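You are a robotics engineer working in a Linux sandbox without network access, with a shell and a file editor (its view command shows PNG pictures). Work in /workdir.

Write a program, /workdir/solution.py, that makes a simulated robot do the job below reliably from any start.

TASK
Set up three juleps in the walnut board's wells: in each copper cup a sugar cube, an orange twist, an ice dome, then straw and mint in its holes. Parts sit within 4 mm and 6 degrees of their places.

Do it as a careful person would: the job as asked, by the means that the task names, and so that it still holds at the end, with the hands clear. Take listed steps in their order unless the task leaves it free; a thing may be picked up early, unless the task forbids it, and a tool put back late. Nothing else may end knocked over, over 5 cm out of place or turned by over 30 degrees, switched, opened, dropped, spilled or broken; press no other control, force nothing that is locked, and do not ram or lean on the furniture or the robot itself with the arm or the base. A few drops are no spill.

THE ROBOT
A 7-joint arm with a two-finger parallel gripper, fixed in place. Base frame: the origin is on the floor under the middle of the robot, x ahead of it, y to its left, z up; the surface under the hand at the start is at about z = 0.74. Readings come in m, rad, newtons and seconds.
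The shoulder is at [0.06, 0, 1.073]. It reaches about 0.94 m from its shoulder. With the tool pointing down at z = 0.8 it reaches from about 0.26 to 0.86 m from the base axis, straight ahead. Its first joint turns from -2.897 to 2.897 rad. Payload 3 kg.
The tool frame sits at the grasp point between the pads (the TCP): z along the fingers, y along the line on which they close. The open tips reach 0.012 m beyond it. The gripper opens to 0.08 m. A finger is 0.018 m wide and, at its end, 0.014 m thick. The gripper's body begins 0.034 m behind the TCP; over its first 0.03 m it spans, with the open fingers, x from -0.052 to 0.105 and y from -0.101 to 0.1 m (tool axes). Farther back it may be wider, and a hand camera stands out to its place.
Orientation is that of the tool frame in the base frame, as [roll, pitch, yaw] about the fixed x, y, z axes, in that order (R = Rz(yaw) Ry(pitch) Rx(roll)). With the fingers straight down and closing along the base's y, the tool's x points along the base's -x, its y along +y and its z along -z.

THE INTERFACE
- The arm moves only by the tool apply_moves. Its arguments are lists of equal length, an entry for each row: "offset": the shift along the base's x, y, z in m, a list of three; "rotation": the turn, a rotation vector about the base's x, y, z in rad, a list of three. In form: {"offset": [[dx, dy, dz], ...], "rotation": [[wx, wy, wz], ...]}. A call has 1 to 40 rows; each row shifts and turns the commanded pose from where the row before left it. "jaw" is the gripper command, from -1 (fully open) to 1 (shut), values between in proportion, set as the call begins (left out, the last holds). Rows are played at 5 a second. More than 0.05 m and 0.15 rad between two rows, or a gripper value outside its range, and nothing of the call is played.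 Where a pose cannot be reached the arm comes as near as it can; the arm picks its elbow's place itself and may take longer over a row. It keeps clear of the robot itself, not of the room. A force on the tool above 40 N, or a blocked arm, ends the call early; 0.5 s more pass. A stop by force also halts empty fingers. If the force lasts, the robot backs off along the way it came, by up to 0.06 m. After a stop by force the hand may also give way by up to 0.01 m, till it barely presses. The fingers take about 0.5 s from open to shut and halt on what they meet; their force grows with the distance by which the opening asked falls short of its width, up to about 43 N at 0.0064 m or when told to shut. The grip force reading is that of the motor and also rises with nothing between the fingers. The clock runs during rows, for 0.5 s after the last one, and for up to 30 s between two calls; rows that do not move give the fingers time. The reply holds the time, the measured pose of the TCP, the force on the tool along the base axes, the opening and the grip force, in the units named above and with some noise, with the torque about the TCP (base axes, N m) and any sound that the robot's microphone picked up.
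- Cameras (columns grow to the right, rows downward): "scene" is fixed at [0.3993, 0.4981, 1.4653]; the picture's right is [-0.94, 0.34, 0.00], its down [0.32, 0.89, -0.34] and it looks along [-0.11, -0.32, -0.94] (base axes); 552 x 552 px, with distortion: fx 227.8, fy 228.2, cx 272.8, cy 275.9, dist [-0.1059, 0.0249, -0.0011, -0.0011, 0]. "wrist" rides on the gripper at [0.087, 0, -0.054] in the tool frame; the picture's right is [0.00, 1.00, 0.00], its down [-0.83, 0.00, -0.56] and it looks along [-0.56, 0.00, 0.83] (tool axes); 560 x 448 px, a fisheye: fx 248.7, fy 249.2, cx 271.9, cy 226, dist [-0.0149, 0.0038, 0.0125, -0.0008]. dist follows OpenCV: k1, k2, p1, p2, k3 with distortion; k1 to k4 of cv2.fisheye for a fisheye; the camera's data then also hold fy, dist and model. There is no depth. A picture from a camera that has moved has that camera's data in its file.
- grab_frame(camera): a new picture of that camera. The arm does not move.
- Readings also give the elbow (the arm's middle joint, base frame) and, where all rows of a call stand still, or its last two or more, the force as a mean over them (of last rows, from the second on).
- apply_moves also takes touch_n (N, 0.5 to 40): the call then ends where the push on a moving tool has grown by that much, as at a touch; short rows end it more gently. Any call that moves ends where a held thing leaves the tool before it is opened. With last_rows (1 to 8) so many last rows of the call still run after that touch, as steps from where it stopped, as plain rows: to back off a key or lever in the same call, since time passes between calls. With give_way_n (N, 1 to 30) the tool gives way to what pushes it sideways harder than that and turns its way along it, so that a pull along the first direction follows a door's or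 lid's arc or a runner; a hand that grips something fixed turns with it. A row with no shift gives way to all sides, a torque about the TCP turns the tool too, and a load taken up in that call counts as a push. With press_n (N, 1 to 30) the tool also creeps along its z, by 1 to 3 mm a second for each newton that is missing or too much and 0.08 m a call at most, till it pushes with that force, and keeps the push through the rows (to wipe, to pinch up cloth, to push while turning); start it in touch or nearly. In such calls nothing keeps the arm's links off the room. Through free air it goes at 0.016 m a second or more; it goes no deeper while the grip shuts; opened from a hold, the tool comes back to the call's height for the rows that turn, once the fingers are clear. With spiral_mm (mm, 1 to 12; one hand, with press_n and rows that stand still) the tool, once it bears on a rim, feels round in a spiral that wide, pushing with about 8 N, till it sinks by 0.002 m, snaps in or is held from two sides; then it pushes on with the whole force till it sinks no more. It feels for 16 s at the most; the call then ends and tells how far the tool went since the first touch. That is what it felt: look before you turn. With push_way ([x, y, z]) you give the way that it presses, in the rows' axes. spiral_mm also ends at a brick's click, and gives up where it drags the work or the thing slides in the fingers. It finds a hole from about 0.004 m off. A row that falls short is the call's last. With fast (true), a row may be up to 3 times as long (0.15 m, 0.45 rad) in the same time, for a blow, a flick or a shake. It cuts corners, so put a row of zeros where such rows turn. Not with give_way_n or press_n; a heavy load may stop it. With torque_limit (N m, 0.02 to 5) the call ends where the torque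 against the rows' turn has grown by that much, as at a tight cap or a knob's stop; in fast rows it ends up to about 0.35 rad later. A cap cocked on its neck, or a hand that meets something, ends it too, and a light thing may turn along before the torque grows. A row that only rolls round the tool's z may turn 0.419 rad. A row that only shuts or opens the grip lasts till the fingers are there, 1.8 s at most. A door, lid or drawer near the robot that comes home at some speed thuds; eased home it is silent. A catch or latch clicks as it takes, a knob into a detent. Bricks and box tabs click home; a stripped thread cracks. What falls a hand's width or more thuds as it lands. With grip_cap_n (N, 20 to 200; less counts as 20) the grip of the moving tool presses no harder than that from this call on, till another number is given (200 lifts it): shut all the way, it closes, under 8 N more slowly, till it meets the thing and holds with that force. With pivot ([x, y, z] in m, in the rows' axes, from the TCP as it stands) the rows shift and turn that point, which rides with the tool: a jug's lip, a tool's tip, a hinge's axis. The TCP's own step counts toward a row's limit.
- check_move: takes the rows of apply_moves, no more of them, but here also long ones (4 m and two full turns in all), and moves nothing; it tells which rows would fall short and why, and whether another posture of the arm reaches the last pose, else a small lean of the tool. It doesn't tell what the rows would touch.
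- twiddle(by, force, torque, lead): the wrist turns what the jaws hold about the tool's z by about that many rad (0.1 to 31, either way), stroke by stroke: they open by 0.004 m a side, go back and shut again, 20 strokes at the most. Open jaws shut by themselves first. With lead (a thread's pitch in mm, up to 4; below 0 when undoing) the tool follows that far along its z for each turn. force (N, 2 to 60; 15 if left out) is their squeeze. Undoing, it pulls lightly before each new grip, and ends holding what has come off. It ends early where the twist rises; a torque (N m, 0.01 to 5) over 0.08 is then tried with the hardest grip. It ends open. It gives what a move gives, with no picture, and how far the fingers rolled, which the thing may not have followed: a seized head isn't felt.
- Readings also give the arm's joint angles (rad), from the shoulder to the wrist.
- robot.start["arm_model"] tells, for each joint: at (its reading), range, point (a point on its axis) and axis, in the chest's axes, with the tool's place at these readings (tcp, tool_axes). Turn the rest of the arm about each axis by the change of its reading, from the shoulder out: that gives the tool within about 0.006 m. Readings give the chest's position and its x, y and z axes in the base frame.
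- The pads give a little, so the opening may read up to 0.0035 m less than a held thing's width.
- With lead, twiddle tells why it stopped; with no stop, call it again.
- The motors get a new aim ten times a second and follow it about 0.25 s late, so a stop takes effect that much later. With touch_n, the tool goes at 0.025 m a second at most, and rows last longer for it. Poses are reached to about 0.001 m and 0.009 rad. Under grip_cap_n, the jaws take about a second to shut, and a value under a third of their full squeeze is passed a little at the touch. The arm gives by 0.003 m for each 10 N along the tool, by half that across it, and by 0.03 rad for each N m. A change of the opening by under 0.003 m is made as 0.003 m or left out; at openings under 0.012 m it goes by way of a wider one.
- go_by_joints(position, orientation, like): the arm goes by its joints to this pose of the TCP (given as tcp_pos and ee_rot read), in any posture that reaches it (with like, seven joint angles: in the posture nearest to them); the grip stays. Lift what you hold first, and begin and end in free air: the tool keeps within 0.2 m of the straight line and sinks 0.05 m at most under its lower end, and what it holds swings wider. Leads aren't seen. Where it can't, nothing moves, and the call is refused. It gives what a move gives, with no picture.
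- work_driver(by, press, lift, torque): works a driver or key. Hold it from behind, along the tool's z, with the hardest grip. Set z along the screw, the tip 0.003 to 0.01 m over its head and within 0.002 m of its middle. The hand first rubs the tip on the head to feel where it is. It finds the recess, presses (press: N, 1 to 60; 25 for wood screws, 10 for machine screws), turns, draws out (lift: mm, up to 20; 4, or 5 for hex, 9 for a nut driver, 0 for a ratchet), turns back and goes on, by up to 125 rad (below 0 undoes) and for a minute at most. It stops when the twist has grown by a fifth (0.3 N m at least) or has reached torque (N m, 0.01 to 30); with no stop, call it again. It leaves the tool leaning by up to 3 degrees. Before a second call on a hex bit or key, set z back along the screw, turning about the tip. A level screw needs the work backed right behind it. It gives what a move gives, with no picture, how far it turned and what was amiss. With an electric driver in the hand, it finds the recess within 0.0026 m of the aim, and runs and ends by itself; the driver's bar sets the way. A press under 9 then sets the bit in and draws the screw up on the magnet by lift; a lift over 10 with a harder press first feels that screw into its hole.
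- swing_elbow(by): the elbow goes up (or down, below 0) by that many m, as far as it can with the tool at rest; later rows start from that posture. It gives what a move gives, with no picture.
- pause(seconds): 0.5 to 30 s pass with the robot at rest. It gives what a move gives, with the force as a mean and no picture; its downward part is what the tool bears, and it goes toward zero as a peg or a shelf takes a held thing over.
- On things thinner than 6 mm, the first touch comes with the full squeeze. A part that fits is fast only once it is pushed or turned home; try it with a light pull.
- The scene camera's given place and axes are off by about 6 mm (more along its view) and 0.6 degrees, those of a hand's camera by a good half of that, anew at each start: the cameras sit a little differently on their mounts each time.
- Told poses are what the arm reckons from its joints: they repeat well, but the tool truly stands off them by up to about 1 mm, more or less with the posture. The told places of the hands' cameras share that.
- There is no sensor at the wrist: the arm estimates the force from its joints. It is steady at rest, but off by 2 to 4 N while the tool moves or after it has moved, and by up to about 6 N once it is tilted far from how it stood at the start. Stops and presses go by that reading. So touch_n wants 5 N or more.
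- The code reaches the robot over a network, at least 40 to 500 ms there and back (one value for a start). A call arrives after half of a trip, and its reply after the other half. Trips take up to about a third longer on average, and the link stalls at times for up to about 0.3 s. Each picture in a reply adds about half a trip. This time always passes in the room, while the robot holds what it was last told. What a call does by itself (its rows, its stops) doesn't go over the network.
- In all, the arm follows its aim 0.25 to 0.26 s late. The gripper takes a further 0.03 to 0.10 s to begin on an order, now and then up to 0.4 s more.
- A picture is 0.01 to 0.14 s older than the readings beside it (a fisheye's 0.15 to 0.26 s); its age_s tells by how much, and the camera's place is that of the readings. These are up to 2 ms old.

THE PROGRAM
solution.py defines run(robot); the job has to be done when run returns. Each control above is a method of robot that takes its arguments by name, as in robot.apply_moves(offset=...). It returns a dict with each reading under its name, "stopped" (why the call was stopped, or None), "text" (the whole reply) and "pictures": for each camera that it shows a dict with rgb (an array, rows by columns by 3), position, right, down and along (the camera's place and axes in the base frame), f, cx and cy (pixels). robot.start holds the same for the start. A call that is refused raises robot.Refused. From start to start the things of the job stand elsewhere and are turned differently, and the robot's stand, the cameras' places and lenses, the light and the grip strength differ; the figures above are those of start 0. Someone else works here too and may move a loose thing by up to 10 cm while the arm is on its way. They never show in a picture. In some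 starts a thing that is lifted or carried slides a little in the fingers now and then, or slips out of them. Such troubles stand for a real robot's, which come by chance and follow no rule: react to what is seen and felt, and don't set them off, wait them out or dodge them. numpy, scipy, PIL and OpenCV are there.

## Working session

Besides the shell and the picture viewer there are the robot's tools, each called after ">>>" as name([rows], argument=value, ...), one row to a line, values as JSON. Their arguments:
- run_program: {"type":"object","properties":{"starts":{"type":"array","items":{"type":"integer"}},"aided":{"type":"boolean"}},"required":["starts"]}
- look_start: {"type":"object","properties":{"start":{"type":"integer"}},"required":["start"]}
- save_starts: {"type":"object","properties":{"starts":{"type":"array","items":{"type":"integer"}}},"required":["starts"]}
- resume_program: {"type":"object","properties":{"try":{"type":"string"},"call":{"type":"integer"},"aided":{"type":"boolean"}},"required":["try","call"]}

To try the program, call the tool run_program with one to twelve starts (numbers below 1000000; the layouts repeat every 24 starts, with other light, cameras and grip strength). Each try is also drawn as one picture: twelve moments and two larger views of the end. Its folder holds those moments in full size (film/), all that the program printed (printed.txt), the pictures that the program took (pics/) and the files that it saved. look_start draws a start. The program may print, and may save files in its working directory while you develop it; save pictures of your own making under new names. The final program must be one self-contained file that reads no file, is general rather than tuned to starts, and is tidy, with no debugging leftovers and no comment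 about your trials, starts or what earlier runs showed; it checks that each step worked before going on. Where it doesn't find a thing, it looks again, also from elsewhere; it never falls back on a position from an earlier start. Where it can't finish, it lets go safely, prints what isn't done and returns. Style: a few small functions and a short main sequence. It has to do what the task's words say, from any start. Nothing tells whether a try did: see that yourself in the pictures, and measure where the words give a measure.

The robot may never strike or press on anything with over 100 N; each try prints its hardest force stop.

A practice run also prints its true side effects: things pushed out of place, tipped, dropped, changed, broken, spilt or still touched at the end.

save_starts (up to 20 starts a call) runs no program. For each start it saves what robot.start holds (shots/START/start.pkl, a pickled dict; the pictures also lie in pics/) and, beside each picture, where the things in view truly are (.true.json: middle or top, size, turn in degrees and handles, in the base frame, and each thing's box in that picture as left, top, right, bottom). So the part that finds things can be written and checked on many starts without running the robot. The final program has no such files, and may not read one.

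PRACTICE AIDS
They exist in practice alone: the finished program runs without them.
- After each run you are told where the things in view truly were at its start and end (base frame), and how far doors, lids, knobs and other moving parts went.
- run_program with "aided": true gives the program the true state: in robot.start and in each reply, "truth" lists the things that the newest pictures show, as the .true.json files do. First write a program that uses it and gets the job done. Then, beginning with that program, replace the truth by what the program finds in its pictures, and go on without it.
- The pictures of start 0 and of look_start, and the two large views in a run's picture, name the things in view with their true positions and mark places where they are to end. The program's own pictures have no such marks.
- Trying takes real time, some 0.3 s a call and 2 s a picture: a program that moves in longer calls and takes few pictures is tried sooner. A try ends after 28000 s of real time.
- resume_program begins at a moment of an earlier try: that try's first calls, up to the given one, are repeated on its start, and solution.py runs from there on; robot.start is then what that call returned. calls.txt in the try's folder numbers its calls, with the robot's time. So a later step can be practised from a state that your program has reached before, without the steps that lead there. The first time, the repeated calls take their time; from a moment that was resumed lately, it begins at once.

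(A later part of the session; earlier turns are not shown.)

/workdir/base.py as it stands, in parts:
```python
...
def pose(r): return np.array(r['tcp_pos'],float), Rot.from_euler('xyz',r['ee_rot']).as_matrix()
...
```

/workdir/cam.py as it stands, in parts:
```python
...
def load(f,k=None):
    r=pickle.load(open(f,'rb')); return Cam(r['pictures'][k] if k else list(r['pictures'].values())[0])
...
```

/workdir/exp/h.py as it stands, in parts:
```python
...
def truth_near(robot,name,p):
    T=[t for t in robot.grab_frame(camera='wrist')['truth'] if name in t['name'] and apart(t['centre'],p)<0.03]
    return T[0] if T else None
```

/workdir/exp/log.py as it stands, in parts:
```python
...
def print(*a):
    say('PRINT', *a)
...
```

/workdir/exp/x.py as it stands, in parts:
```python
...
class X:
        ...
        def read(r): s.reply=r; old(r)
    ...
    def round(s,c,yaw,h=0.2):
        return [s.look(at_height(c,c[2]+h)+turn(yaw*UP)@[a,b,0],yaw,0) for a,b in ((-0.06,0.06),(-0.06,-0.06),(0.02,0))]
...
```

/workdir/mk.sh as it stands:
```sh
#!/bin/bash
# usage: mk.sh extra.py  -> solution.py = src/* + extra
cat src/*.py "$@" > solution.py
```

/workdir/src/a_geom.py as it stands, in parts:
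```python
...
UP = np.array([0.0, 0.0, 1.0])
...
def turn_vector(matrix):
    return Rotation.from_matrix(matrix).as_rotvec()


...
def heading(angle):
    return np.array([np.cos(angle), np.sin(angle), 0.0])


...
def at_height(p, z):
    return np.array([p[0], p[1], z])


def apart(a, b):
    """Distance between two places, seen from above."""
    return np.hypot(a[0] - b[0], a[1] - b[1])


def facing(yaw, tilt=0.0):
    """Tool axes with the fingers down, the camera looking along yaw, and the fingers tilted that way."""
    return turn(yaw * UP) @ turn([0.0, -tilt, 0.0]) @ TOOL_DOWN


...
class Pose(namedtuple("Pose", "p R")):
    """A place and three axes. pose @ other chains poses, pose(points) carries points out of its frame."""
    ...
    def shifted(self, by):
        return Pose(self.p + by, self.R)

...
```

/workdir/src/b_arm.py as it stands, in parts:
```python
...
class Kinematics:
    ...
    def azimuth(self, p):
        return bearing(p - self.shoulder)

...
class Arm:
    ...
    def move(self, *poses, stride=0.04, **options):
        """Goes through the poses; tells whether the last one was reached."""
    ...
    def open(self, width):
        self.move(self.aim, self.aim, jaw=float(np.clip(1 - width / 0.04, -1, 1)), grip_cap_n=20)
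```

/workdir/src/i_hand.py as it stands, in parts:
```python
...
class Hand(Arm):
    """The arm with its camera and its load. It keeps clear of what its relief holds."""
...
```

```bash
cd /workdir && cat > lg.sh <<'EOF'
#!/bin/bash
# usage: lg.sh run_dir [from-pattern] [to-pattern]
sed -e 's/stopped in row \([0-9]*\): the force on the tool changed.*as the tool got/touch r\1/; s/; the commanded pose is now the measured one//; s/TRUE vs seat: true-est/T/; s/true-est/t-e/; s/  */ /g; s/\[ /[/g' runs/$1/log.txt | awk '{$2="";print}' | awk '{k=$0; sub(/^[0-9]+ +/,"",k); if(k!=p)print; p=k}' | cut -c1-170
EOF
chmod +x lg.sh; for s in 73 74 78 79 81 82; do echo == $s; ./lg.sh 039_start$s | grep -v " plan \| held \|settle\|fit_held" | sed -n '1,/FIT ice dome 2/p' | grep -v "close t-e \[-\?0\.[0-9]* \+-\?0\.[0-9]* \+-\?0\.[0-9]* \?\] yaw -\?[0-3] \|inspect copper.* q [01].[0789]" | sed 's/| seen foot.*mid/|/' ; tail -1 runs/039_start$s/log.txt; done
```

```text
== 73
114  survey mount [3.6 -1.1 -2.1 4.6 2.2 -5.1] [('cup', 3), ('cube', 3), ('twist', 3), ('dome', 3), ('straw', 3), ('mint', 3)] board 1
114  FIT copper cup 2
142  STOP set_in touch r1 [1.3, -1.4, 0.0] [0.4091, 0.4537, 0.8433]
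144  PRINT a copper cup caught on a rim
180  PRINT a copper cup slipped from the fingers
203  close t-e [-0.3 -0.1 0.4] yaw -6 tilt 0
234  FIT copper cup 1
253  PRINT a copper cup has been moved
263  close t-e [-0.8 0.9 -1. ] yaw -7 tilt 0
299  FIT copper cup 0
392  PRINT a copper cup had to be looked for
402  close t-e [-0.3 0.5 -0.1] yaw 5 tilt 0
435  FIT sugar cube 2
445  close t-e [0.3 1.2 -0.2] yaw -0 tilt 0
758  level [0.5 1.7 0. ] [-0.7 0.3 0. ]
773  inspect sugar cube 2 T [-0.6 0.2 -0. ] yaw 0 tilt 0 | [-0.7 -0.4 -0. ] yaw -1.9 tilt 0.0 q 1.00
773  FIT sugar cube 1
783  close t-e [0.5 1.1 -0.2] yaw -0 tilt 0
825  level [-0.2 2.4 0. ] [-0.2 -0.1 0. ]
826  STOP drop_in touch r1 [0.3, -0.6, 0.1] [0.3411, 0.5072, 0.8595]
840  inspect sugar cube 1 T [0.2 0.5 0.6] yaw 0 tilt 0 | [-0.3 -0.3 0. ] yaw -0.6 tilt 0.0 q 0.93
840  FIT sugar cube 0
944  level [0.5 1.7 0. ] [0.4 -0.2 0. ]
959  inspect sugar cube 0 T [-0.8 0. 0.3] yaw 0 tilt 0 | [-0.6 -0.5 0.1] yaw -0.0 tilt 0.0 q 1.00
959  FIT orange twist 2
974  STOP fetch/take touch r2 [-0.3, -2.4, 0.7] [0.5192, 0.3253, 0.7603]
974  PRINT the arm was stopped on its way
989  STOP fetch/take touch r2 [-0.2, -3.2, 1.3] [0.5191, 0.3255, 0.7601]
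989  PRINT the arm was stopped on its way
1004  STOP fetch/take touch r2 [0.4, -1.4, 1.5] [0.5178, 0.3234, 0.7603]
1004  PRINT the arm was stopped on its way
1119  level [0.2 2.1 0. ] [0.3 -0.5 0. ]
1134  inspect orange twist 2 T [-0.7 -0.8 0.5] yaw -4 tilt 0 | [26.3 3.2 0. ] yaw -140.9 tilt 0.0 q 0.47
1134  PRINT not done: the orange twist of julep 3
1134  FIT orange twist 1
1198  level [1.1 1.1 0. ] [0.3 -0.5 -0. ]
1213  inspect orange twist 1 T [0.1 0.5 1.1] yaw 0 tilt 0 | [23.4 6. 0. ] yaw -143.9 tilt 0.0 q 0.51
1213  PRINT not done: the orange twist of julep 2
1213  FIT orange twist 0
1228  STOP fetch/take touch r2 [-0.3, -1.5, 0.6] [0.5758, 0.3962, 0.7603]
1228  PRINT the arm was stopped on its way
1243  STOP fetch/take touch r2 [-0.4, -1.9, 1.4] [0.5772, 0.3996, 0.7607]
1243  PRINT the arm was stopped on its way
1258  STOP fetch/take touch r2 [0.2, -1.5, 0.7] [0.5788, 0.4009, 0.7603]
1258  PRINT the arm was stopped on its way
1298  level [0.6 1.6 -0. ] [0.4 0.1 0. ]
1313  inspect orange twist 0 T [-0.9 -0.1 0.8] yaw 0 tilt 0 | [24.1 5.3 0. ] yaw -143.9 tilt 0.0 q 0.51
1313  PRINT not done: the orange twist of julep 1
1313  FIT ice dome 2
1683 2299.3 END real 2636
== 74
114  survey mount [8.3 -0.8 -3.2 0.8 -2.4 0.6] [('cup', 3), ('cube', 3), ('twist', 3), ('dome', 3), ('straw', 3), ('mint', 3)] board -15
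114  FIT copper cup 2
159  FIT copper cup 1
169  close t-e [-0.5 -0.5 0. ] yaw 6 tilt 0
205  FIT copper cup 0
205  PRINT a copper cup is out of reach
205  PRINT a copper cup is out of reach
205  PRINT a copper cup is out of reach
205  PRINT a copper cup is out of reach
205  PRINT a copper cup is out of reach
205  PRINT a copper cup is out of reach
205  PRINT not done: the copper cup of julep 1
205  FIT sugar cube 2
269  level [-0.8 -1.3 -0. ] [-0.3 -0.3 -0. ]
284  inspect sugar cube 2 T [0.9 12.3 -0.1] yaw -42 tilt 0 | [-9. 9.5 -0.1] yaw -43.5 tilt 0.0 q 0.94
284  PRINT not done: the sugar cube of julep 3
284  FIT sugar cube 1
353  level [-0.6 -1.2 0. ] [-0.2 0.5 -0. ]
368  inspect sugar cube 1 T [0.1 -0.6 0. ] yaw 0 tilt 0 | [-0.2 -0.1 0. ] yaw -0.6 tilt 0.0 q 0.91
368  FIT sugar cube 0
368  PRINT no host
368  FIT orange twist 2
465  level [0.1 -0.9 0. ] [0.7 0.2 0. ]
480  inspect orange twist 2 T [-3.2 -15.8 0.4] yaw 76 tilt 120 | [22. 7.4 0. ] yaw -140.9 tilt 0.0 q 0.42
480  PRINT not done: the orange twist of julep 3
480  FIT orange twist 1
495  STOP fetch/take touch r2 [-0.2, 0.3, 2.3] [0.5135, 0.3609, 0.7602]
495  PRINT the arm was stopped on its way
505  close t-e [1.8 -2.5 0. ] yaw 179 tilt 0
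510  STOP fetch/take touch r2 [-0.9, 0.4, 0.8] [0.5122, 0.3654, 0.7602]
510  PRINT the arm was stopped on its way
520  close t-e [0.7 -1.1 0. ] yaw -1 tilt 0
525  STOP fetch/take touch r2 [-0.9, 1.0, 1.0] [0.5106, 0.3635, 0.7601]
525  PRINT the arm was stopped on its way
650  level [-1.4 -0.9 0. ] [-0.1 -0.7 -0. ]
665  inspect orange twist 1 T [-1. -0.7 0.5] yaw 0 tilt 0 | [24.2 5.2 0. ] yaw -134.9 tilt 0.0 q 0.39
665  PRINT not done: the orange twist of julep 2
665  FIT orange twist 0
665  PRINT no host
665  FIT ice dome 2
1196 1755.0 END real 2080
== 78
114  survey mount [6.4 -4.6 1.9 -1. -1. 1.7] [('cup', 3), ('cube', 3), ('twist', 3), ('dome', 3), ('straw', 3), ('mint', 3)] board -86
114  FIT copper cup 2
162  FIT copper cup 1
205  FIT copper cup 0
215  close t-e [-0.8 0.3 -0.4] yaw -4 tilt 0
249  FIT sugar cube 2
527  level [1.5 3. 0. ] [0.1 0.3 0. ]
542  inspect sugar cube 2 T [-0.3 0.3 -0.8] yaw 0 tilt 0 | [-0.1 -0.6 -0.3] yaw 0.5 tilt 0.0 q 0.93
542  FIT sugar cube 1
708  level [1.2 1.6 0. ] [-0.1 0.7 0. ]
723  inspect sugar cube 1 T [-0.2 -18.7 -0.2] yaw -20 tilt 0 | [0. 19.7 -0.2] yaw -18.6 tilt 0.0 q 0.97
723  PRINT not done: the sugar cube of julep 2
723  FIT sugar cube 0
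939  level [1.6 1.2 0. ] [0.1 0. 0. ]
954  inspect sugar cube 0 T [-1. -3.3 -0.4] yaw 20 tilt 0 | [0.4 3.5 -0.3] yaw 20.4 tilt 0.0 q 0.91
954  PRINT not done: the sugar cube of julep 1
954  FIT orange twist 2
1074  level [0.9 1.6 0. ] [-0.2 0.5 -0. ]
1089  inspect orange twist 2 T [0.2 -0.2 -0.3] yaw 0 tilt 0 | [-2.2 0.6 0. ] yaw 178.4 tilt 0.0 q 0.39
1089  PRINT not done: the orange twist of julep 3
1089  FIT orange twist 1
1289  level [0.5 1.6 0. ] [-0.9 -0.2 0. ]
1304  inspect orange twist 1 T [0.3 -0.2 15.3] yaw -1 tilt 0 | [-22.5 22.2 0. ] yaw -157.6 tilt 0.0 q 0.60
1304  PRINT not done: the orange twist of julep 2
1304  FIT orange twist 0
1304  PRINT a orange twist is out of reach
1304  PRINT a orange twist is out of reach
1304  PRINT a orange twist is out of reach
1304  PRINT a orange twist is out of reach
1304  PRINT a orange twist is out of reach
1304  PRINT a orange twist is out of reach
1304  PRINT not done: the orange twist of julep 1
1304  FIT ice dome 2
3080 4356.7 END real 4462
== 79
114  survey mount [4.2 -0.5 0.1 0.1 -1.8 -4.8] [('cup', 3), ('cube', 3), ('twist', 3), ('dome', 3), ('straw', 3), ('mint', 3)] board -89
114  FIT copper cup 2
124  close t-e [-1. -0.6 -1.3] yaw 1 tilt 0
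142  STOP set_in touch r1 [-1.2, -0.9, 3.2] [0.3683, 0.1015, 0.8327]
156  FIT copper cup 1
166  close t-e [-1.4 0.2 -0.4] yaw -4 tilt 0
201  FIT copper cup 0
211  close t-e [-0.5 -0.1 -1.4] yaw 4 tilt 0
247  FIT sugar cube 2
247  PRINT a sugar cube is out of reach
247  PRINT a sugar cube is out of reach
247  PRINT a sugar cube is out of reach
247  PRINT a sugar cube is out of reach
247  PRINT a sugar cube is out of reach
247  PRINT a sugar cube is out of reach
247  PRINT not done: the sugar cube of julep 3
247  FIT sugar cube 1
404  level [0.5 -0.4 0. ] [0.5 0.6 0. ]
419  inspect sugar cube 1 T [0.3 -0.8 0.5] yaw -2 tilt 0 | [-0.8 0.8 0. ] yaw -2.4 tilt 0.0 q 0.95
419  FIT sugar cube 0
434  STOP fetch/take touch r2 [-0.9, 0.4, 4.6] [0.5437, -0.0439, 0.7602]
434  PRINT the arm was stopped on its way
540  level [-0.2 0.4 -0. ] [0.2 -0.1 0. ]
555  inspect sugar cube 0 T [0.1 -0.2 -0.4] yaw -1 tilt 0 | [-0.3 0.8 -0.4] yaw -1.0 tilt 0.0 q 1.00
555  FIT orange twist 2
555  PRINT a orange twist is out of reach
555  PRINT a orange twist is out of reach
555  PRINT a orange twist is out of reach
555  PRINT a orange twist is out of reach
555  PRINT a orange twist is out of reach
555  PRINT a orange twist is out of reach
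555  PRINT not done: the orange twist of julep 3
555  FIT orange twist 1
621  level [-0.7 0.4 -0. ] [0.3 -0.1 0. ]
636  inspect orange twist 1 T [-1. 1.7 1. ] yaw -3 tilt 0 | [-21.8 10.6 0. ] yaw -144.9 tilt 0.0 q 0.40
636  PRINT not done: the orange twist of julep 2
636  FIT orange twist 0
651  STOP fetch/take touch r2 [-1.2, -1.1, 5.2] [0.6397, -0.0898, 0.7601]
651  PRINT the arm was stopped on its way
670  PRINT a orange twist has been moved
834  level [0.9 -0.4 -0. ] [0.2 0.3 -0. ]
849  inspect orange twist 0 T [-1.2 0.3 0.1] yaw 0 tilt 0 | [-21.8 10.1 0. ] yaw -144.9 tilt 0.0 q 0.35
849  PRINT not done: the orange twist of julep 1
849  FIT ice dome 2
2759 3944.3 END real 3947
== 81
114  survey mount [-4.4 0.7 -5.3 -4.8 1.8 -2.3] [('cup', 3), ('cube', 3), ('twist', 3), ('dome', 3), ('straw', 3), ('mint', 3)] board 45
114  FIT copper cup 2
124  close t-e [-0.9 0.1 -1.7] yaw -2 tilt 0
134  PRINT a copper cup slipped from the fingers
167  PRINT a copper cup slipped from the fingers
197  PRINT the fingers missed a copper cup
216  PRINT a copper cup has been moved
226  close t-e [0.6 -1.1 -0.7] yaw 1 tilt 0
258  FIT copper cup 1
351  PRINT a copper cup had to be looked for
697  PRINT the arm was stopped on its way
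790  PRINT a copper cup had to be looked for
790  PRINT not done: the copper cup of julep 2
790  FIT copper cup 0
883  PRINT a copper cup had to be looked for
1046  PRINT the arm was stopped on its way
1139  PRINT a copper cup had to be looked for
1325  PRINT not done: the copper cup of julep 1
1325  FIT sugar cube 2
1340  STOP fetch/take touch r2 [-1.2, 0.4, 1.9] [0.4629, 0.3642, 0.7603]
1340  PRINT the arm was stopped on its way
1598  level [0.2 1.6 0. ] [0.2 0.8 0. ]
1613  inspect sugar cube 2 T [0.4 0.7 -0.5] yaw -0 tilt 0 | [1.2 -0.9 0.1] yaw 2.5 tilt 0.0 q 0.86
1613  FIT sugar cube 1
1613  PRINT no host
1613  FIT sugar cube 0
1613  PRINT no host
1613  FIT orange twist 2
1628  STOP fetch/take touch r2 [-0.4, -0.5, 3.0] [0.566, 0.3991, 0.7599]
1628  PRINT the arm was stopped on its way
1638  close t-e [1.1 0.1 0. ] yaw 1 tilt 0
1724  level [0.2 -0.4 0. ] [-0.2 -0.6 -0. ]
1739  inspect orange twist 2 T [0.9 0.2 -0. ] yaw -0 tilt 0 | [0.2 -0.8 0. ] yaw -133.3 tilt 0.0 q 0.36
1739  PRINT not done: the orange twist of julep 3
1739  FIT orange twist 1
1739  PRINT no host
1739  FIT orange twist 0
1739  PRINT no host
1739  FIT ice dome 2
1930 2340.3 END real 2523
== 82
114  survey mount [2.6 -5.4 2.1 -0.5 -2.7 -0.1] [('cup', 3), ('cube', 3), ('twist', 3), ('dome', 3), ('straw', 3), ('mint', 3)] board -83
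114  FIT copper cup 2
131  PRINT the fingers missed a copper cup
151  PRINT a copper cup has been moved
181  STOP set_in touch r1 [-0.9, 0.9, 0.6] [0.3731, 0.0687, 0.8404]
183  PRINT a copper cup caught on a rim
206  close t-e [2.2 10.1 3.9] yaw -6 tilt 12
213  PRINT the fingers missed a copper cup
232  PRINT a copper cup has been moved
242  close t-e [0.2 0.7 -1.3] yaw 4 tilt 0
260  STOP set_in touch r1 [-0.3, -0.2, -1.0] [0.3756, 0.0683, 0.8431]
262  PRINT a copper cup caught on a rim
275  PRINT not done: the copper cup of julep 3
275  FIT copper cup 1
294  PRINT a copper cup has been moved
324  STOP set_in touch r1 [-0.6, -0.9, 1.1] [0.4593, 0.0789, 0.8422]
326  PRINT a copper cup caught on a rim
358  PRINT a copper cup has been moved
368  close t-e [-0.8 0.4 -0.4] yaw -7 tilt 0
381  STOP set_in stopped in row 14: the force on the tool passed its limit at 63 N (the readings are from after the stop) [0.0, -1.0, 3.5] [0.4656, 0.0809, 0.872]
381  PRINT the arm was stopped on its way
413  PRINT a copper cup has been moved
506  PRINT a copper cup had to be looked for
506  PRINT not done: the copper cup of julep 2
506  FIT copper cup 0
599  PRINT a copper cup had to be looked for
802  PRINT the arm was stopped on its way
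895  PRINT a copper cup had to be looked for
988  PRINT not done: the copper cup of julep 1
988  FIT sugar cube 2
988  PRINT no host
988  FIT sugar cube 1
988  PRINT no host
988  FIT sugar cube 0
988  PRINT no host
988  FIT orange twist 2
988  PRINT no host
988  FIT orange twist 1
988  PRINT no host
988  FIT orange twist 0
988  PRINT no host
988  FIT ice dome 2
 991 1283.8 END real 1530
```

```bash
cd /workdir; for s in 73 81 82; do echo == $s; ./lg.sh 039_start$s | grep -v " plan " | sed -n '2,/FIT copper cup 1/p' | sed 's/level.*//' | head -42; done
```

```text
== 73
114  FIT copper cup 2
124  close t-e [-0.2 0.5 -0.8] yaw 2 tilt 0
136  held fetch off [-0.7 1.3 0.1] tilt 2/0 yaw 2 w 59.2 f 17.8 
139  held set_in off [-0.1 1.6 -0.7] tilt 2/0 yaw 3 w 59.2 f 18.5 
141  settle [-0.2 -0.2]
142  STOP set_in touch r1 [1.3, -1.4, 0.0] [0.4091, 0.4537, 0.8433]
144  held set_in off [-0.3 0.9 -0.8] tilt 2/0 yaw 3 w 59.2 f 18.2 
144  PRINT a copper cup caught on a rim
167  close t-e [0.4 0.1 0.4] yaw -1 tilt 0
179  held fetch off [-0.4 -0.2 -1.4] tilt 0/0 yaw -1 w 57.0 f 18.7 
180  STOP set_in stopped in row 10: the held thing left the tool [-0.9, -2.2, -1.0] [0.4084, 0.4523, 0.8749]
180  PRINT a copper cup slipped from the fingers
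203  close t-e [-0.3 -0.1 0.4] yaw -6 tilt 0
215  held fetch off [0. 0.6 -1. ] tilt 0/0 yaw -6 w 58.1 f 17.9 
218  held set_in off [0.2 0.1 -1.1] tilt 0/0 yaw -5 w 58.1 f 18.4 
219  settle [-0.2 -0.1]
222  held set_in off [0. 0.5 -0.3] tilt 0/0 yaw -5 w 58.1 f 18.4 
234  inspect copper cup 2 T [0.3 -0.1 -0.5] yaw -6 tilt 0 | seen foot [0.2 0.3 -0.5] mid [0.2 0.3 -0.5] yaw 0.1 tilt 0.0 q 0.94
234  FIT copper cup 1
== 81
114  FIT copper cup 2
124  close t-e [-0.9 0.1 -1.7] yaw -2 tilt 0
134  STOP fetch stopped in row 3: the held thing left the tool [-0.8, 0.4, -2.5] [0.2394, 0.7199, 0.8749]
134  PRINT a copper cup slipped from the fingers
157  close t-e [0.3 0.6 -0.9] yaw 2 tilt 0
167  STOP fetch stopped in row 3: the held thing left the tool [-0.8, -0.2, 0.1] [0.072, 0.6247, 0.8718]
167  PRINT a copper cup slipped from the fingers
190  close t-e [0.4 -0.9 -0.8] yaw 1 tilt 0
197  PRINT the fingers missed a copper cup
216  PRINT a copper cup has been moved
226  close t-e [0.6 -1.1 -0.7] yaw 1 tilt 0
238  held fetch off [-0.5 0.5 -0.5] tilt 0/0 yaw 1 w 57.4 f 18.6 
241  held set_in off [-1.3 0.1 0.3] tilt 0/0 yaw 1 w 57.4 f 18.3 
243  settle [-0.3 0.1]
246  held set_in off [-1. 0.5 -0.2] tilt 0/0 yaw 1 w 57.4 f 18.6 
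258  inspect copper cup 2 T [1. 0.6 -0.5] yaw 1 tilt 0 | seen foot [0.9 -0. 0. ] mid [0.9 -0. 0. ] yaw 1.7 tilt 0.0 q 0.93
258  FIT copper cup 1
== 82
114  FIT copper cup 2
124  close t-e [-0.2 -0.8 -0.3] yaw 1 tilt 0
131  PRINT the fingers missed a copper cup
151  PRINT a copper cup has been moved
161  close t-e [-0.8 -0. -0.5] yaw 3 tilt 0
173  held fetch off [-0.1 -1.7 -1.2] tilt 2/0 yaw 1 w 57.3 f 20.5 
176  held set_in off [-0. -1.2 -1.2] tilt 2/0 yaw 1 w 57.3 f 20.5 
180  settle [0. -0.]
181  STOP set_in touch r1 [-0.9, 0.9, 0.6] [0.3731, 0.0687, 0.8404]
183  held set_in off [0. -1.3 -2.1] tilt 2/0 yaw -0 w 56.9 f 19.0 
183  PRINT a copper cup caught on a rim
206  close t-e [2.2 10.1 3.9] yaw -6 tilt 12
213  PRINT the fingers missed a copper cup
232  PRINT a copper cup has been moved
242  close t-e [0.2 0.7 -1.3] yaw 4 tilt 0
254  held fetch off [-0.4 -0.3 1.1] tilt 0/0 yaw 4 w 58.9 f 20.7 
257  held set_in off [-0.6 0.1 0.9] tilt 0/0 yaw 4 w 58.9 f 20.5 
259  settle [-0. 0.]
260  STOP set_in touch r1 [-0.3, -0.2, -1.0] [0.3756, 0.0683, 0.8431]
262  held set_in off [-1.6 0.1 -0.8] tilt 0/0 yaw 4 w 58.9 f 19.1 
262  PRINT a copper cup caught on a rim
275  PRINT not done: the copper cup of julep 3
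275  FIT copper cup 1
```

```bash
cd /workdir && grep -H "left the tool\|SOUND" runs/039_*/log.txt | cut -c1-170; for s in 73 74 78 79 81; do echo == $s; ./lg.sh 039_start$s | sed -n '/FIT ice dome 2/,$p' | grep -v " plan \| held \|settle\|fit_held\|close\|File\|\^" | sed 's/| seen foot.*mid/|/; s/STOP thread_in touch.*/STOP ti/' | cut -c1-130 | head -44; done
```

```text
runs/039_start73/log.txt: 180  212.0 STOP set_in stopped in row 10: the held thing left the tool; the commanded pose is now the measured one [-0.9, -2.2, -1.0] [0.4084, 0
runs/039_start74/log.txt: 853 1198.1 STOP lay_out/fetch/take/grip stopped in row 2: the held thing left the tool; the commanded pose is now the measured one [-0.6, 1.1, 0
runs/039_start74/log.txt:1173 1716.9 STOP lay_out/fetch/take/grip stopped in row 2: the held thing left the tool; the commanded pose is now the measured one [-1.3, 0.8, 0
runs/039_start81/log.txt: 134  145.3 STOP fetch stopped in row 3: the held thing left the tool; the commanded pose is now the measured one [-0.8, 0.4, -2.5] [0.2394, 0.71
runs/039_start81/log.txt: 167  190.6 STOP fetch stopped in row 3: the held thing left the tool; the commanded pose is now the measured one [-0.8, -0.2, 0.1] [0.072, 0.624
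== 73
1313  FIT ice dome 2
1357  inspect ice dome 2 T [0. -0.1 0.5] yaw 0 tilt 0 | [0.6 -1.2 -0.4] yaw -0.4 tilt 0.0 q 1.00
1357  FIT ice dome 1
1399  inspect ice dome 1 T [62.9 -61.8 1.1] yaw 0 tilt 0 | [-1. 0.8 0.4] yaw -0.1 tilt 0.0 q 1.00
1399  FIT ice dome 0
1441  inspect ice dome 0 T [0.9 0.7 0.8] yaw 0 tilt 0 | [0.8 0. 0.5] yaw -0.3 tilt 0.0 q 1.00
1441  FIT straw 2
1491  pinch True 0.007 2.5
1507  STOP ti
1524  inspect straw 2 T [0.6 0.1 0.6] yaw -6 tilt 0 | [0.8 -0.2 -0. ] yaw 0.4 tilt 0.5 q 1.00
1524  FIT mint stalk 2
1579  PRINT the arm was stopped on its way
1634  PRINT not done: the mint stalk of julep 3
1634  FIT straw 1
1636  PRINT the arm was stopped on its way
1638  PRINT the arm was stopped on its way
1640  PRINT the arm was stopped on its way
1642  PRINT the arm was stopped on its way
1644  PRINT the arm was stopped on its way
1646  PRINT the arm was stopped on its way
1646  PRINT not done: the straw of julep 2
1646  FIT mint stalk 1
1648  PRINT the arm was stopped on its way
1650  PRINT the arm was stopped on its way
1652  PRINT the arm was stopped on its way
1654  PRINT the arm was stopped on its way
1656  PRINT the arm was stopped on its way
1658  PRINT the arm was stopped on its way
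1658  PRINT not done: the mint stalk of julep 2
1658  FIT straw 0
1660  PRINT the arm was stopped on its way
1662  PRINT the arm was stopped on its way
1664  PRINT the arm was stopped on its way
1666  PRINT the arm was stopped on its way
1668  PRINT the arm was stopped on its way
1670  PRINT the arm was stopped on its way
1670  PRINT not done: the straw of julep 1
1670  FIT mint stalk 0
1672  PRINT the arm was stopped on its way
1674  PRINT the arm was stopped on its way
1676  PRINT the arm was stopped on its way
1678  PRINT the arm was stopped on its way
1680  PRINT the arm was stopped on its way
1682  PRINT the arm was stopped on its way
== 74
665  FIT ice dome 2
708  inspect ice dome 2 T [77.5 198.9 -52.6] yaw 14 tilt 0 | [-0.2 -0.3 0.5] yaw 0.2 tilt 0.0 q 1.00
708  FIT ice dome 1
751  inspect ice dome 1 T [0.7 0.1 0.5] yaw 0 tilt 0 | [0.3 0.4 0.1] yaw -0.2 tilt 0.0 q 0.99
751  FIT ice dome 0
751  PRINT no host
751  FIT straw 2
801  pinch True 0.0071 2.4
837  inspect straw 2 T [2. -1.2 0.7] yaw -7 tilt 1 | [2.2 0.4 -0. ] yaw -0.1 tilt 0.7 q 1.00
837  FIT mint stalk 2
854  PRINT the fingers missed a mint stalk
871  PRINT the fingers missed a mint stalk
888  PRINT the fingers missed a mint stalk
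905  PRINT the fingers missed a mint stalk
922  PRINT the fingers missed a mint stalk
939  PRINT the fingers missed a mint stalk
939  PRINT not done: the mint stalk of julep 3
939  FIT straw 1
958  PRINT a straw has been moved
1005  pinch True 0.007 3.7
1024  STOP ti
1043  STOP ti
1058  STOP ti
1089  inspect straw 1 T [62.4 -62.2 0.1] yaw -7 tilt 0 | [0.1 -0.8 -0. ] yaw 0.3 tilt 0.1 q 1.00
1089  FIT mint stalk 1
1106  PRINT the fingers missed a mint stalk
1123  PRINT the fingers missed a mint stalk
1140  PRINT the fingers missed a mint stalk
1157  PRINT the fingers missed a mint stalk
1174  PRINT the fingers missed a mint stalk
1193  PRINT a mint stalk has been moved
1193  PRINT not done: the mint stalk of julep 2
1193  FIT straw 0
1193  PRINT no host
1193  FIT mint stalk 0
1193  PRINT no host
1196  END real 2080
== 78
1304  FIT ice dome 2
1351  inspect ice dome 2 T [0.5 0.3 -0.3] yaw 0 tilt 0 | [-0.5 0.2 -0.9] yaw 0.4 tilt 0.0 q 1.00
1351  FIT ice dome 1
1395  inspect ice dome 1 T [-88.5 -0.7 0.3] yaw 0 tilt 0 | [0.4 1.3 0.2] yaw -0.1 tilt 0.0 q 1.00
1395  FIT ice dome 0
1439  inspect ice dome 0 T [-0.2 -0.3 0.1] yaw -1 tilt 0 | [-0.3 0.1 0.3] yaw -0.3 tilt 0.0 q 1.00
1439  FIT straw 2
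1456  pinch True 0.0075 2.6
1464  PRINT a straw doesn't hang as it should
1567  pinch False 0.0151 0.0
1567  PRINT the fingers missed a straw
1657  pinch False 0.0148 0.0
1657  PRINT the fingers missed a straw
1676  PRINT a straw has been moved
1693  pinch True 0.0072 1.6
1701  PRINT a straw doesn't hang as it should
1735  PRINT a straw has been moved
1735  PRINT not done: the straw of julep 3
1735  FIT mint stalk 2
1750  STOP fetch/take touch r1 [0.3, -1.1, 3.1] [0.47, -0.0035, 0.7632]
1750  PRINT the arm was stopped on its way
1804  inspect mint stalk 2 T [-3.6 -0.9 0.4] yaw -1 tilt 5 | [2.8 0.7 -0.2] yaw -2.0 tilt 5.1 q 1.00
1833  inspect mint stalk 2 T [3.4 -1.9 0.4] yaw -1 tilt 8 | [-4. 1.6 -0.6] yaw -1.7 tilt 7.9 q 1.00
1873  inspect mint stalk 2 T [-1.6 4.1 0.4] yaw -1 tilt 4 | [1.4 -4.1 -0.2] yaw -2.0 tilt 4.3 q 1.00
1905  inspect mint stalk 2 T [-1.6 -2.9 0.4] yaw -1 tilt 3 | [1.9 2.8 -0.1] yaw -2.1 tilt 3.6 q 1.00
1934  inspect mint stalk 2 T [3.4 -1.9 0.4] yaw -0 tilt 8 | [-3.6 1.6 -0.6] yaw -1.7 tilt 7.8 q 1.00
1963  inspect mint stalk 2 T [-2.6 1.1 0.4] yaw -3 tilt 6 | [2.8 -0.6 -0.3] yaw -1.9 tilt 5.8 q 1.00
1997  inspect mint stalk 2 T [-1.6 -2.9 0.4] yaw -2 tilt 5 | [1.3 2.9 -0.3] yaw -2.0 tilt 5.6 q 1.00
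1997  FIT straw 1
2087  pinch False 0.0148 0.0
2087  PRINT the fingers missed a straw
2177  pinch False 0.0154 0.0
2177  PRINT the fingers missed a straw
2267  pinch False 0.0151 0.0
2267  PRINT the fingers missed a straw
2357  pinch False 0.0151 0.0
2357  PRINT the fingers missed a straw
2447  pinch False 0.0148 0.0
2447  PRINT the fingers missed a straw
2537  pinch False 0.0154 0.1
2537  PRINT the fingers missed a straw
2537  PRINT not done: the straw of julep 2
2537  FIT mint stalk 1
2537  PRINT a mint stalk is out of reach
== 79
849  FIT ice dome 2
897  inspect ice dome 2 T [-1.3 -0.7 -0.1] yaw 0 tilt 0 | [1.5 0.8 -0.6] yaw -0.0 tilt 0.0 q 1.00
897  FIT ice dome 1
940  inspect ice dome 1 T [-0.8 0.2 1. ] yaw 0 tilt 0 | [0.2 -0.1 0.5] yaw -0.2 tilt 0.0 q 1.00
940  FIT ice dome 0
987  inspect ice dome 0 T [-0.1 0.8 0.1] yaw 0 tilt 0 | [-0.6 0.2 -0.7] yaw 0.3 tilt 0.0 q 0.99
987  FIT straw 2
1004  pinch True 0.007 1.8
1012  PRINT a straw doesn't hang as it should
1072  pinch True 0.007 1.9
1080  PRINT a straw doesn't hang as it should
1112  PRINT a straw has been moved
1147  pinch True 0.0072 1.9
1155  PRINT a straw doesn't hang as it should
1187  PRINT a straw has been moved
1280  PRINT a straw had to be looked for
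1280  PRINT not done: the straw of julep 3
1280  FIT mint stalk 2
1331  inspect mint stalk 2 T [2.7 -3.1 0.3] yaw 3 tilt 8 | [-3.1 2.9 -0.6] yaw -0.6 tilt 7.9 q 0.98
1336  STOP stand_up/take touch r2 [-1.9, -0.5, 2.0] [0.3941, 0.0992, 0.9493]
1336  PRINT the arm was stopped on its way
1349  inspect mint stalk 2 T [4.7 -1.1 0.3] yaw 3 tilt 8 | [-4.7 1.2 -0.5] yaw -0.6 tilt 7.6 q 0.98
1382  inspect mint stalk 2 T [4.7 3.9 0.3] yaw 2 tilt 8 | [-4.5 -3.7 -0.5] yaw -1.1 tilt 7.6 q 1.00
1413  inspect mint stalk 2 T [-1.3 4.9 0.3] yaw 2 tilt 6 | [1.1 -4.2 -0.3] yaw -0.8 tilt 5.9 q 1.00
1444  inspect mint stalk 2 T [4.7 -3.1 0.3] yaw -4 tilt 7 | [-4.4 3.3 -0.4] yaw -0.7 tilt 6.8 q 0.98
1474  inspect mint stalk 2 T [3.7 2.9 0.3] yaw -5 tilt 8 | [-3.8 -3.3 -0.6] yaw -1.1 tilt 7.6 q 1.00
1507  inspect mint stalk 2 T [-2.3 3.9 0.3] yaw -3 tilt 6 | [2.4 -4.1 -0.3] yaw -0.8 tilt 5.8 q 1.00
1537  inspect mint stalk 2 T [3.7 -2.1 0.3] yaw -3 tilt 7 | [-4.2 2.1 -0.4] yaw -0.7 tilt 6.6 q 0.99
1567  inspect mint stalk 2 T [3.7 3.9 0.3] yaw -3 tilt 8 | [-3.2 -3.9 -0.6] yaw -1.1 tilt 7.7 q 1.00
1596  inspect mint stalk 2 T [-3.3 4.9 0.3] yaw -1 tilt 7 | [3.3 -5.1 -0.6] yaw -0.6 tilt 7.9 q 1.00
1626  inspect mint stalk 2 T [-0.3 0.9 0.3] yaw -5 tilt 4 | [-0.1 -1.1 -0.2] yaw -0.9 tilt 4.4 q 1.00
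1644  PRINT not done: the mint stalk of julep 3
1644  FIT straw 1
1737  PRINT a straw had to be looked for
1924  PRINT the arm was stopped on its way
2017  PRINT a straw had to be looked for
2110  PRINT not done: the straw of julep 2
2110  FIT mint stalk 1
2122  STOP fetch/take stopped in row 9: the arm was blocked (forearm on something outside) [-1.5, -2.2, 1.3] [0.495, -0.0061, 0.80
2122  PRINT the arm was stopped on its way
2134  STOP fetch/take stopped in row 9: the arm was blocked (forearm on something outside) [-1.3, -2.6, 1.4] [0.4948, -0.0063, 0.8
2134  PRINT the arm was stopped on its way
2146  STOP fetch/take stopped in row 9: the arm was blocked (forearm on something outside) [0.3, -2.4, 3.1] [0.4938, -0.0069, 0.80
2146  PRINT the arm was stopped on its way
== 81
1739  FIT ice dome 2
1781  inspect ice dome 2 T [0.1 -0.3 -0. ] yaw -0 tilt 0 | [0.3 0.3 -0.4] yaw -0.0 tilt 0.0 q 1.00
1781  FIT ice dome 1
1781  PRINT no host
1781  FIT ice dome 0
1781  PRINT no host
1781  FIT straw 2
1801  PRINT a straw has been moved
1851  pinch True 0.0067 1.9
1890  inspect straw 2 T [251.4 112.8 -72.8] yaw -2 tilt 0 | [1.4 1.2 -0. ] yaw 1.7 tilt 0.3 q 1.00
1890  FIT mint stalk 2
1927  laid out
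1927  PRINT there is no room to lay a mint stalk out
1927  PRINT there is no room to lay a mint stalk out
1927  PRINT there is no room to lay a mint stalk out
1927  PRINT there is no room to lay a mint stalk out
1927  PRINT there is no room to lay a mint stalk out
1927  PRINT not done: the mint stalk of julep 3
1927  FIT straw 1
1927  PRINT no host
1927  FIT mint stalk 1
1927  PRINT no host
1927  FIT straw 0
1927  PRINT no host
1927  FIT mint stalk 0
1927  PRINT no host
1930  END real 2523
```

View /workdir/runs/039_start81/film.png

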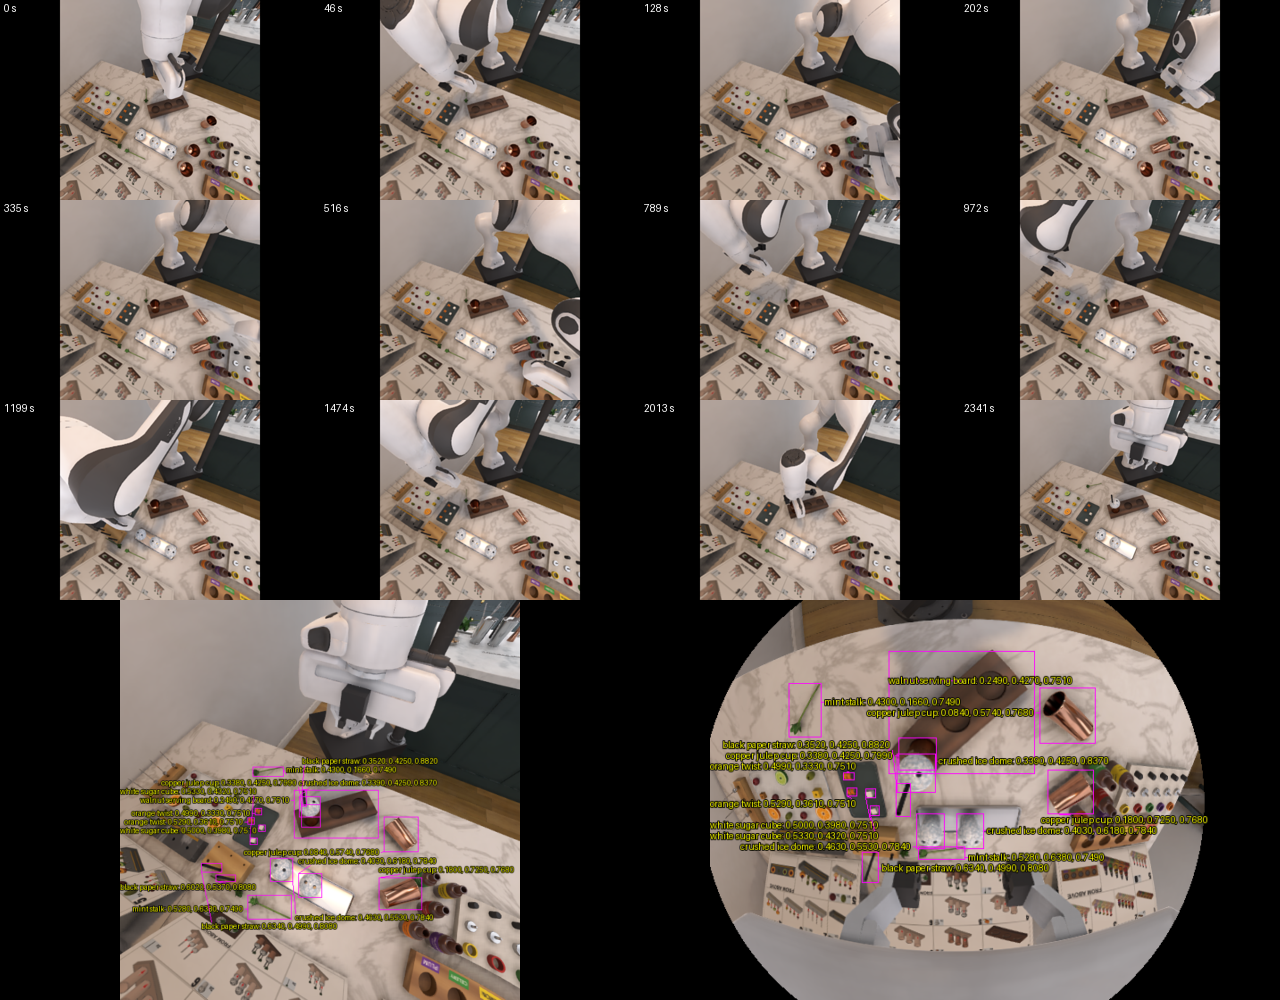

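```bash
cd /workdir && cat > t20.py <<'EOF'
from dev import *
def calls(s,a,b):
    L=pickle.load(open(f'runs/039_start{s}/log.pkl','rb'))
    print('==',s)
    for i in range(a,b):
        c=L['calls'][i-1]; print(i,c['name'][:5],c['tag'][-18:],c['time_s'],c['tcp_pos'],c['grip_width'],c['finger_force'],c['contact_force'],(c['stopped'] or '')[:40])
calls(81,128,137); calls(81,162,169); calls(81,193,199); calls(82,128,133); calls(76,14,17); calls(73,1577,1581)
for s in (72,73,74,78,79,81,82):
    L=pickle.load(open(f'runs/039_start{s}/log.pkl','rb'))
    print(s,[ (round(f['width']*1e3,1)) for f in L['frames'] if f['tag'].endswith('grip/frame') or (f['tag'].endswith('grip') and f['step'][0]=='copper cup')], L['start']['joint angles'])
EOF
python t20.py; sed -n 130,136p runs/039_start81/calls.txt | cut -c1-200
```

```text
== 81
128 grab_ fetch/take/frame 136.3 None None None None 
129 apply fetch/take 139.1 [0.2393, 0.7199, 0.8244] 0.0716 0.1 [0.0, 0.9, 1.2] 
130 apply fetch/take/grip 140.7 [0.2394, 0.7199, 0.8245] 0.0577 18.6 [0.0, 0.8, 1.0] 
131 apply fetch/take/grip 141.7 [0.2394, 0.7199, 0.8245] 0.0577 18.9 [0.0, 0.7, 0.9] 
132 apply ch/take/grip/frame 142.8 [0.2394, 0.7199, 0.8245] 0.0577 18.5 [-0.1, 0.6, 1.0] 
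133 grab_ ch/take/grip/frame 142.8 None None None None 
134 apply fetch 145.3 [0.2394, 0.7199, 0.8749] 0.0542 0.0 [-0.8, 0.4, -2.5] stopped in row 3: the held thing left th
135 apply recover/frame 146.4 [0.2394, 0.7199, 0.8747] 0.0542 0.0 [-0.9, 0.4, -2.4] 
136 grab_ recover/frame 146.4 None None None None 
== 81
162 apply fetch/take 184.5 [0.0712, 0.6248, 0.8218] 0.0711 0.0 [-0.7, 1.4, 1.7] 
163 apply fetch/take/grip 186.2 [0.0713, 0.6247, 0.8219] 0.0592 19.1 [-0.7, 1.1, 1.7] 
164 apply fetch/take/grip 187.2 [0.0713, 0.6247, 0.8219] 0.0592 18.5 [-0.8, 1.2, 1.7] 
165 apply ch/take/grip/frame 188.4 [0.0713, 0.6247, 0.8219] 0.0592 18.3 [-0.6, 1.1, 1.6] 
166 grab_ ch/take/grip/frame 188.4 None None None None 
167 apply fetch 190.6 [0.072, 0.6247, 0.8718] 0.0539 0.0 [-0.8, -0.2, 0.1] stopped in row 3: the held thing left th
168 apply recover/frame 191.8 [0.072, 0.6248, 0.8716] 0.0539 0.0 [-0.8, -0.4, 0.1] 
== 81
193 apply fetch/take/frame 238.2 [0.3003, 0.7725, 0.862] 0.0711 0.1 [0.4, 1.3, 0.3] 
194 grab_ fetch/take/frame 238.2 None None None None 
195 apply fetch/take 241.1 [0.3076, 0.7744, 0.8229] 0.0711 0.0 [-1.5, 1.3, -1.3] 
196 apply fetch/take/grip 242.6 [0.3075, 0.7743, 0.8229] 0.0539 0.1 [-1.6, 1.2, -1.4] 
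197 apply fetch/take/grip 243.6 [0.3075, 0.7743, 0.8229] 0.0539 0.1 [-1.6, 1.2, -1.3] 
198 apply fetch/look_closely 247.5 [0.3075, 0.7743, 0.8229] 0.0719 0.1 [-1.7, 1.3, -1.3] 
== 82
128 grab_ fetch/take/frame 143.8 None None None None 
129 apply fetch/take 146.8 [0.7797, 0.2068, 0.8195] 0.071 0.0 [-1.4, 0.2, 1.2] 
130 apply fetch/take/grip 148.8 [0.7795, 0.207, 0.8196] 0.0538 0.0 [-1.2, 0.1, 1.4] 
131 apply fetch/take/grip 149.8 [0.7795, 0.207, 0.8196] 0.0538 0.1 [-1.3, 0.1, 1.5] 
132 apply fetch/look_closely 155.1 [0.7795, 0.207, 0.8196] 0.0722 0.0 [-1.4, 0.1, 1.5] 
== 76
14 apply survey/frame 21.4 [0.4096, 0.3965, 1.074] 0.0799 0.1 [1.6, -2.4, 0.8] 
15 grab_ survey/frame 21.4 None None None None 
16 apply survey 23.3 [0.384, 0.4604, 1.0734] 0.0799 0.1 [-0.4, -2.2, 0.7] 
== 73
1577 apply inspect/frame 2081.2 [0.4053, 0.4603, 0.9866] 0.0598 0.1 [0.7, -1.8, -2.1] 
1578 grab_ inspect/frame 2081.2 None None None None 
1579 apply inspect 2083.3 [0.402, 0.4601, 0.9873] 0.0598 0.0 [0.4, -2.1, -1.6] 
1580 apply inspect 2084.6 [0.4022, 0.4601, 0.9872] 0.0598 0.0 [0.3, -2.1, -1.5] 
72 [59.2, 57.5, 57.5] [0.347, -0.333, 0.012, 2.546, 0.003, 0.93, 0.356]
73 [59.2, 57.0, 58.1, 58.8, 58.8] [1.026, -0.531, 0.63, 2.484, 0.337, 1.124, 1.436]
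74 [57.3, 58.1] [1.236, -0.073, 0.428, 2.244, 0.037, 0.965, 1.641]
78 [59.2, 57.4, 57.7] [-0.382, -0.52, -0.068, 2.691, -0.04, 0.97, -0.415]
79 [57.2, 58.9, 57.8] [0.541, -0.29, -0.963, 2.428, -0.3, 0.906, -0.213]
81 [57.7, 59.2, 57.4] [1.031, -0.059, 0.021, 2.135, 0.002, 1.066, 1.051]
82 [57.3, 58.9, 58.9, 58.9] [0.803, -0.248, 0.0, 2.496, 0.0, 0.894, 0.803]
130 140.7 s apply_moves
131 141.7 s apply_moves
132 142.8 s apply_moves
133 143.1 s grab_frame
134 145.3 s apply_moves
135 146.4 s apply_moves
136 146.7 s grab_frame
```

```bash
cd /workdir && for s in 72 73 74 75 76 77 78 79 80 81 82 83; do d=runs/039_start$s; echo $s $(stat -c %y $d/solution.py | cut -c12-19) $(stat -c %w $d/log.txt | cut -c12-19) $(stat -c %y $d/log.txt | cut -c12-19) $(stat -c %y $d/film.png | cut -c12-19); done; cat > t21.py <<'EOF'
from dev import *
for s in (72,73,78,79):
    L=pickle.load(open(f'runs/039_start{s}/log.pkl','rb')); last=None; out=[]
    for f in L['frames']:
        for t in f['truth']:
            if 'mint' in t['name'] and abs(t['centre'][2]-0.881)<0.003 and not f['load']:
                k=(tuple(np.round(np.array(t['centre'][:2])*1e3).astype(int).tolist()),t['tilt'],t['yaw'])
                if k!=last: out.append('%d:%s'%(L['calls'][f['call']-1]['time_s'],k))
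                last=k; tl=L['calls'][f['call']-1]['time_s']
    print(s,' '.join(out[-7:]),'last seen',tl)
for s in (72,73,74,78,79,81):
    L=pickle.load(open(f'runs/039_start{s}/log.pkl','rb')); C=[c for c in L['calls'] if c['tag'].endswith('pinch_lightly')]
    w=np.array([(c['grip_width']*1e3,c['finger_force']) for c in C if c['grip_width']<0.012])[1::2]
    print(s,len(w),'w',np.round(np.percentile(w[:,0],[0,10,25,50,75,90,100]),1),'first',w[:12,0],w[:12,1])
EOF
python t21.py
```

```text
72 14:40:29 14:40:30 15:51:15 00:00:00
73 14:40:50 14:40:52 15:24:48 00:00:00
74 14:40:29 14:40:30 15:15:10 00:00:00
75 14:40:29 14:40:30 14:40:30 00:00:00
76 14:40:39 14:40:40 14:40:57 00:00:00
77 14:40:39 14:40:39 14:40:39 00:00:00
78 14:40:38 14:40:38 15:55:01 00:00:00
79 14:40:49 14:40:50 15:46:38 00:00:00
80 14:40:28 14:40:30 14:40:30 00:00:00
81 14:40:51 14:40:53 15:22:55 00:00:00
82 14:40:51 14:40:53 15:06:23 00:00:00
83 14:40:37 14:40:38 14:40:38 00:00:00
72 2744:((415, 454), 5, 92.0) 2784:((415, 454), 5, 93.0) 2803:((410, 451), 8, 93.0) 2843:((409, 450), 8, 95.0) 2862:((411, 448), 5, 96.0) 2926:((415, 454), 3, 96.0) 3199:((415, 454), 4, 96.0) last seen 4330.0
73 2070:((401, 466), 8, 179.0) last seen 2191.2
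78 2587:((359, 181), 3, -89.0) 2621:((359, 181), 5, -89.0) 2635:((364, 182), 8, -88.0) 2665:((363, 179), 7, -91.0) 2684:((358, 185), 6, -91.0) 2714:((358, 184), 5, -91.0) 2737:((359, 181), 5, -90.0) last seen 4356.7
79 3163:((378, 104), 7, -32.0) 3834:((378, 104), 7, -31.0) 3879:((378, 105), 7, -30.0) 3900:((377, 105), 7, -30.0) 3914:((370, 101), 8, -27.0) 3924:((379, 106), 5, -46.0) 3944:((378, 105), 5, -46.0) last seen 3944.3
72 166 w [6.8 6.8 7.1 7.5 8.2 8.5 8.8] first [7.1 8.5 8.8 7.8 7.8 7.8 7.5 8.8 7.8 7.8 7.5 7.1] [0.  0.1 0.1 0.1 0.  0.  0.1 0.2 0.2 0.1 0.1 0.1]
73 12 w [7.  7.  7.5 8.  8.  8.  8. ] first [8.  8.  8.  8.  7.  8.  8.  8.  7.7 7.7 7.  7. ] [0.1 0.  0.1 0.  1.3 0.  0.  0.1 0.  0.  0.  2.5]
74 23 w [7.  7.1 7.1 7.8 8.4 9.  9. ] first [7.6 7.6 9.  7.8 7.4 8.8 7.1 8.3 8.7 7.1 8.3 7.1] [0.  0.1 0.  0.  0.  0.  0.3 0.2 0.1 1.3 0.1 2.4]
78 352 w [6.1 6.4 7.5 7.8 8.1 8.7 9. ] first [7.5 7.5 7.5 8.7 7.5 7.2 8.4 7.8 7.8 7.5 9.  7.8] [2.6 0.5 0.5 0.1 0.1 1.2 0.1 0.1 0.1 0.  0.1 0.2]
79 19 w [7.  7.  7.3 7.6 7.9 7.9 8.1] first [7.  7.9 7.9 7.9 7.9 7.9 7.7 7.7 7.4 7.  8.1 7. ] [1.8 0.1 0.1 0.1 0.1 0.  0.  0.1 0.  0.4 0.1 1.9]
81 12 w [6.7 7.  7.  7.6 8.2 8.7 9. ] first [7.5 9.  7.  8.1 8.4 8.7 7.  8.1 7.8 7.  7.  6.7] [0.1 0.2 0.9 0.  0.2 0.  0.7 0.2 0.1 0.5 1.5 1.9]
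```

```bash
cd /workdir && cat > exp/s4.py <<'EOF'
def run(robot):
    h=Hand(robot); h.white=np.array([238.,209,186])
    T=[]
    for az in (0.0,0.4,0.8):
        h.move(Pose(np.array([0.06,0,1.1])+0.55*heading(az),facing(az))); T+=robot.grab_frame(camera='wrist')['truth']
    S=[]
    for t in T:
        if 'black paper straw' in t['name'] and all(apart(t['centre'],s)>0.01 for s in S): S.append(np.array(t['centre']))
    for c,force in zip(S,(5,9,14)):
        top=at_height(c,0.746+0.113); G=Pose(top,facing(h.joints.azimuth(top)))
        h.open(0.018); h.move(G.shifted(0.1*UP)); h.move(G.shifted(0.03*UP)); h.move(G)
        r=robot.twiddle(by=-0.1,force=force,lead=-0.1); print(force,r['text'][:900]); h.read(r); h.aim=h.pose
        print('after',h.pose.p-G.p,turn_vector(h.pose.R@G.R.T),h.width,h.squeeze)
        for dz in (0,0.02,0.02,0):
            h.move(h.aim.shifted(dz*UP),h.aim.shifted(dz*UP)); t=truth_near(robot,'black paper',top); print('  ',h.pose.p[2],h.width,h.squeeze,t and (t['centre'],t['tilt']))
        h.move(G.shifted(0.002*UP)); h.open(0.018); h.move(G.shifted(0.1*UP))
EOF
./mk.sh exp/h.py exp/s4.py
```

```text
(no output)
```

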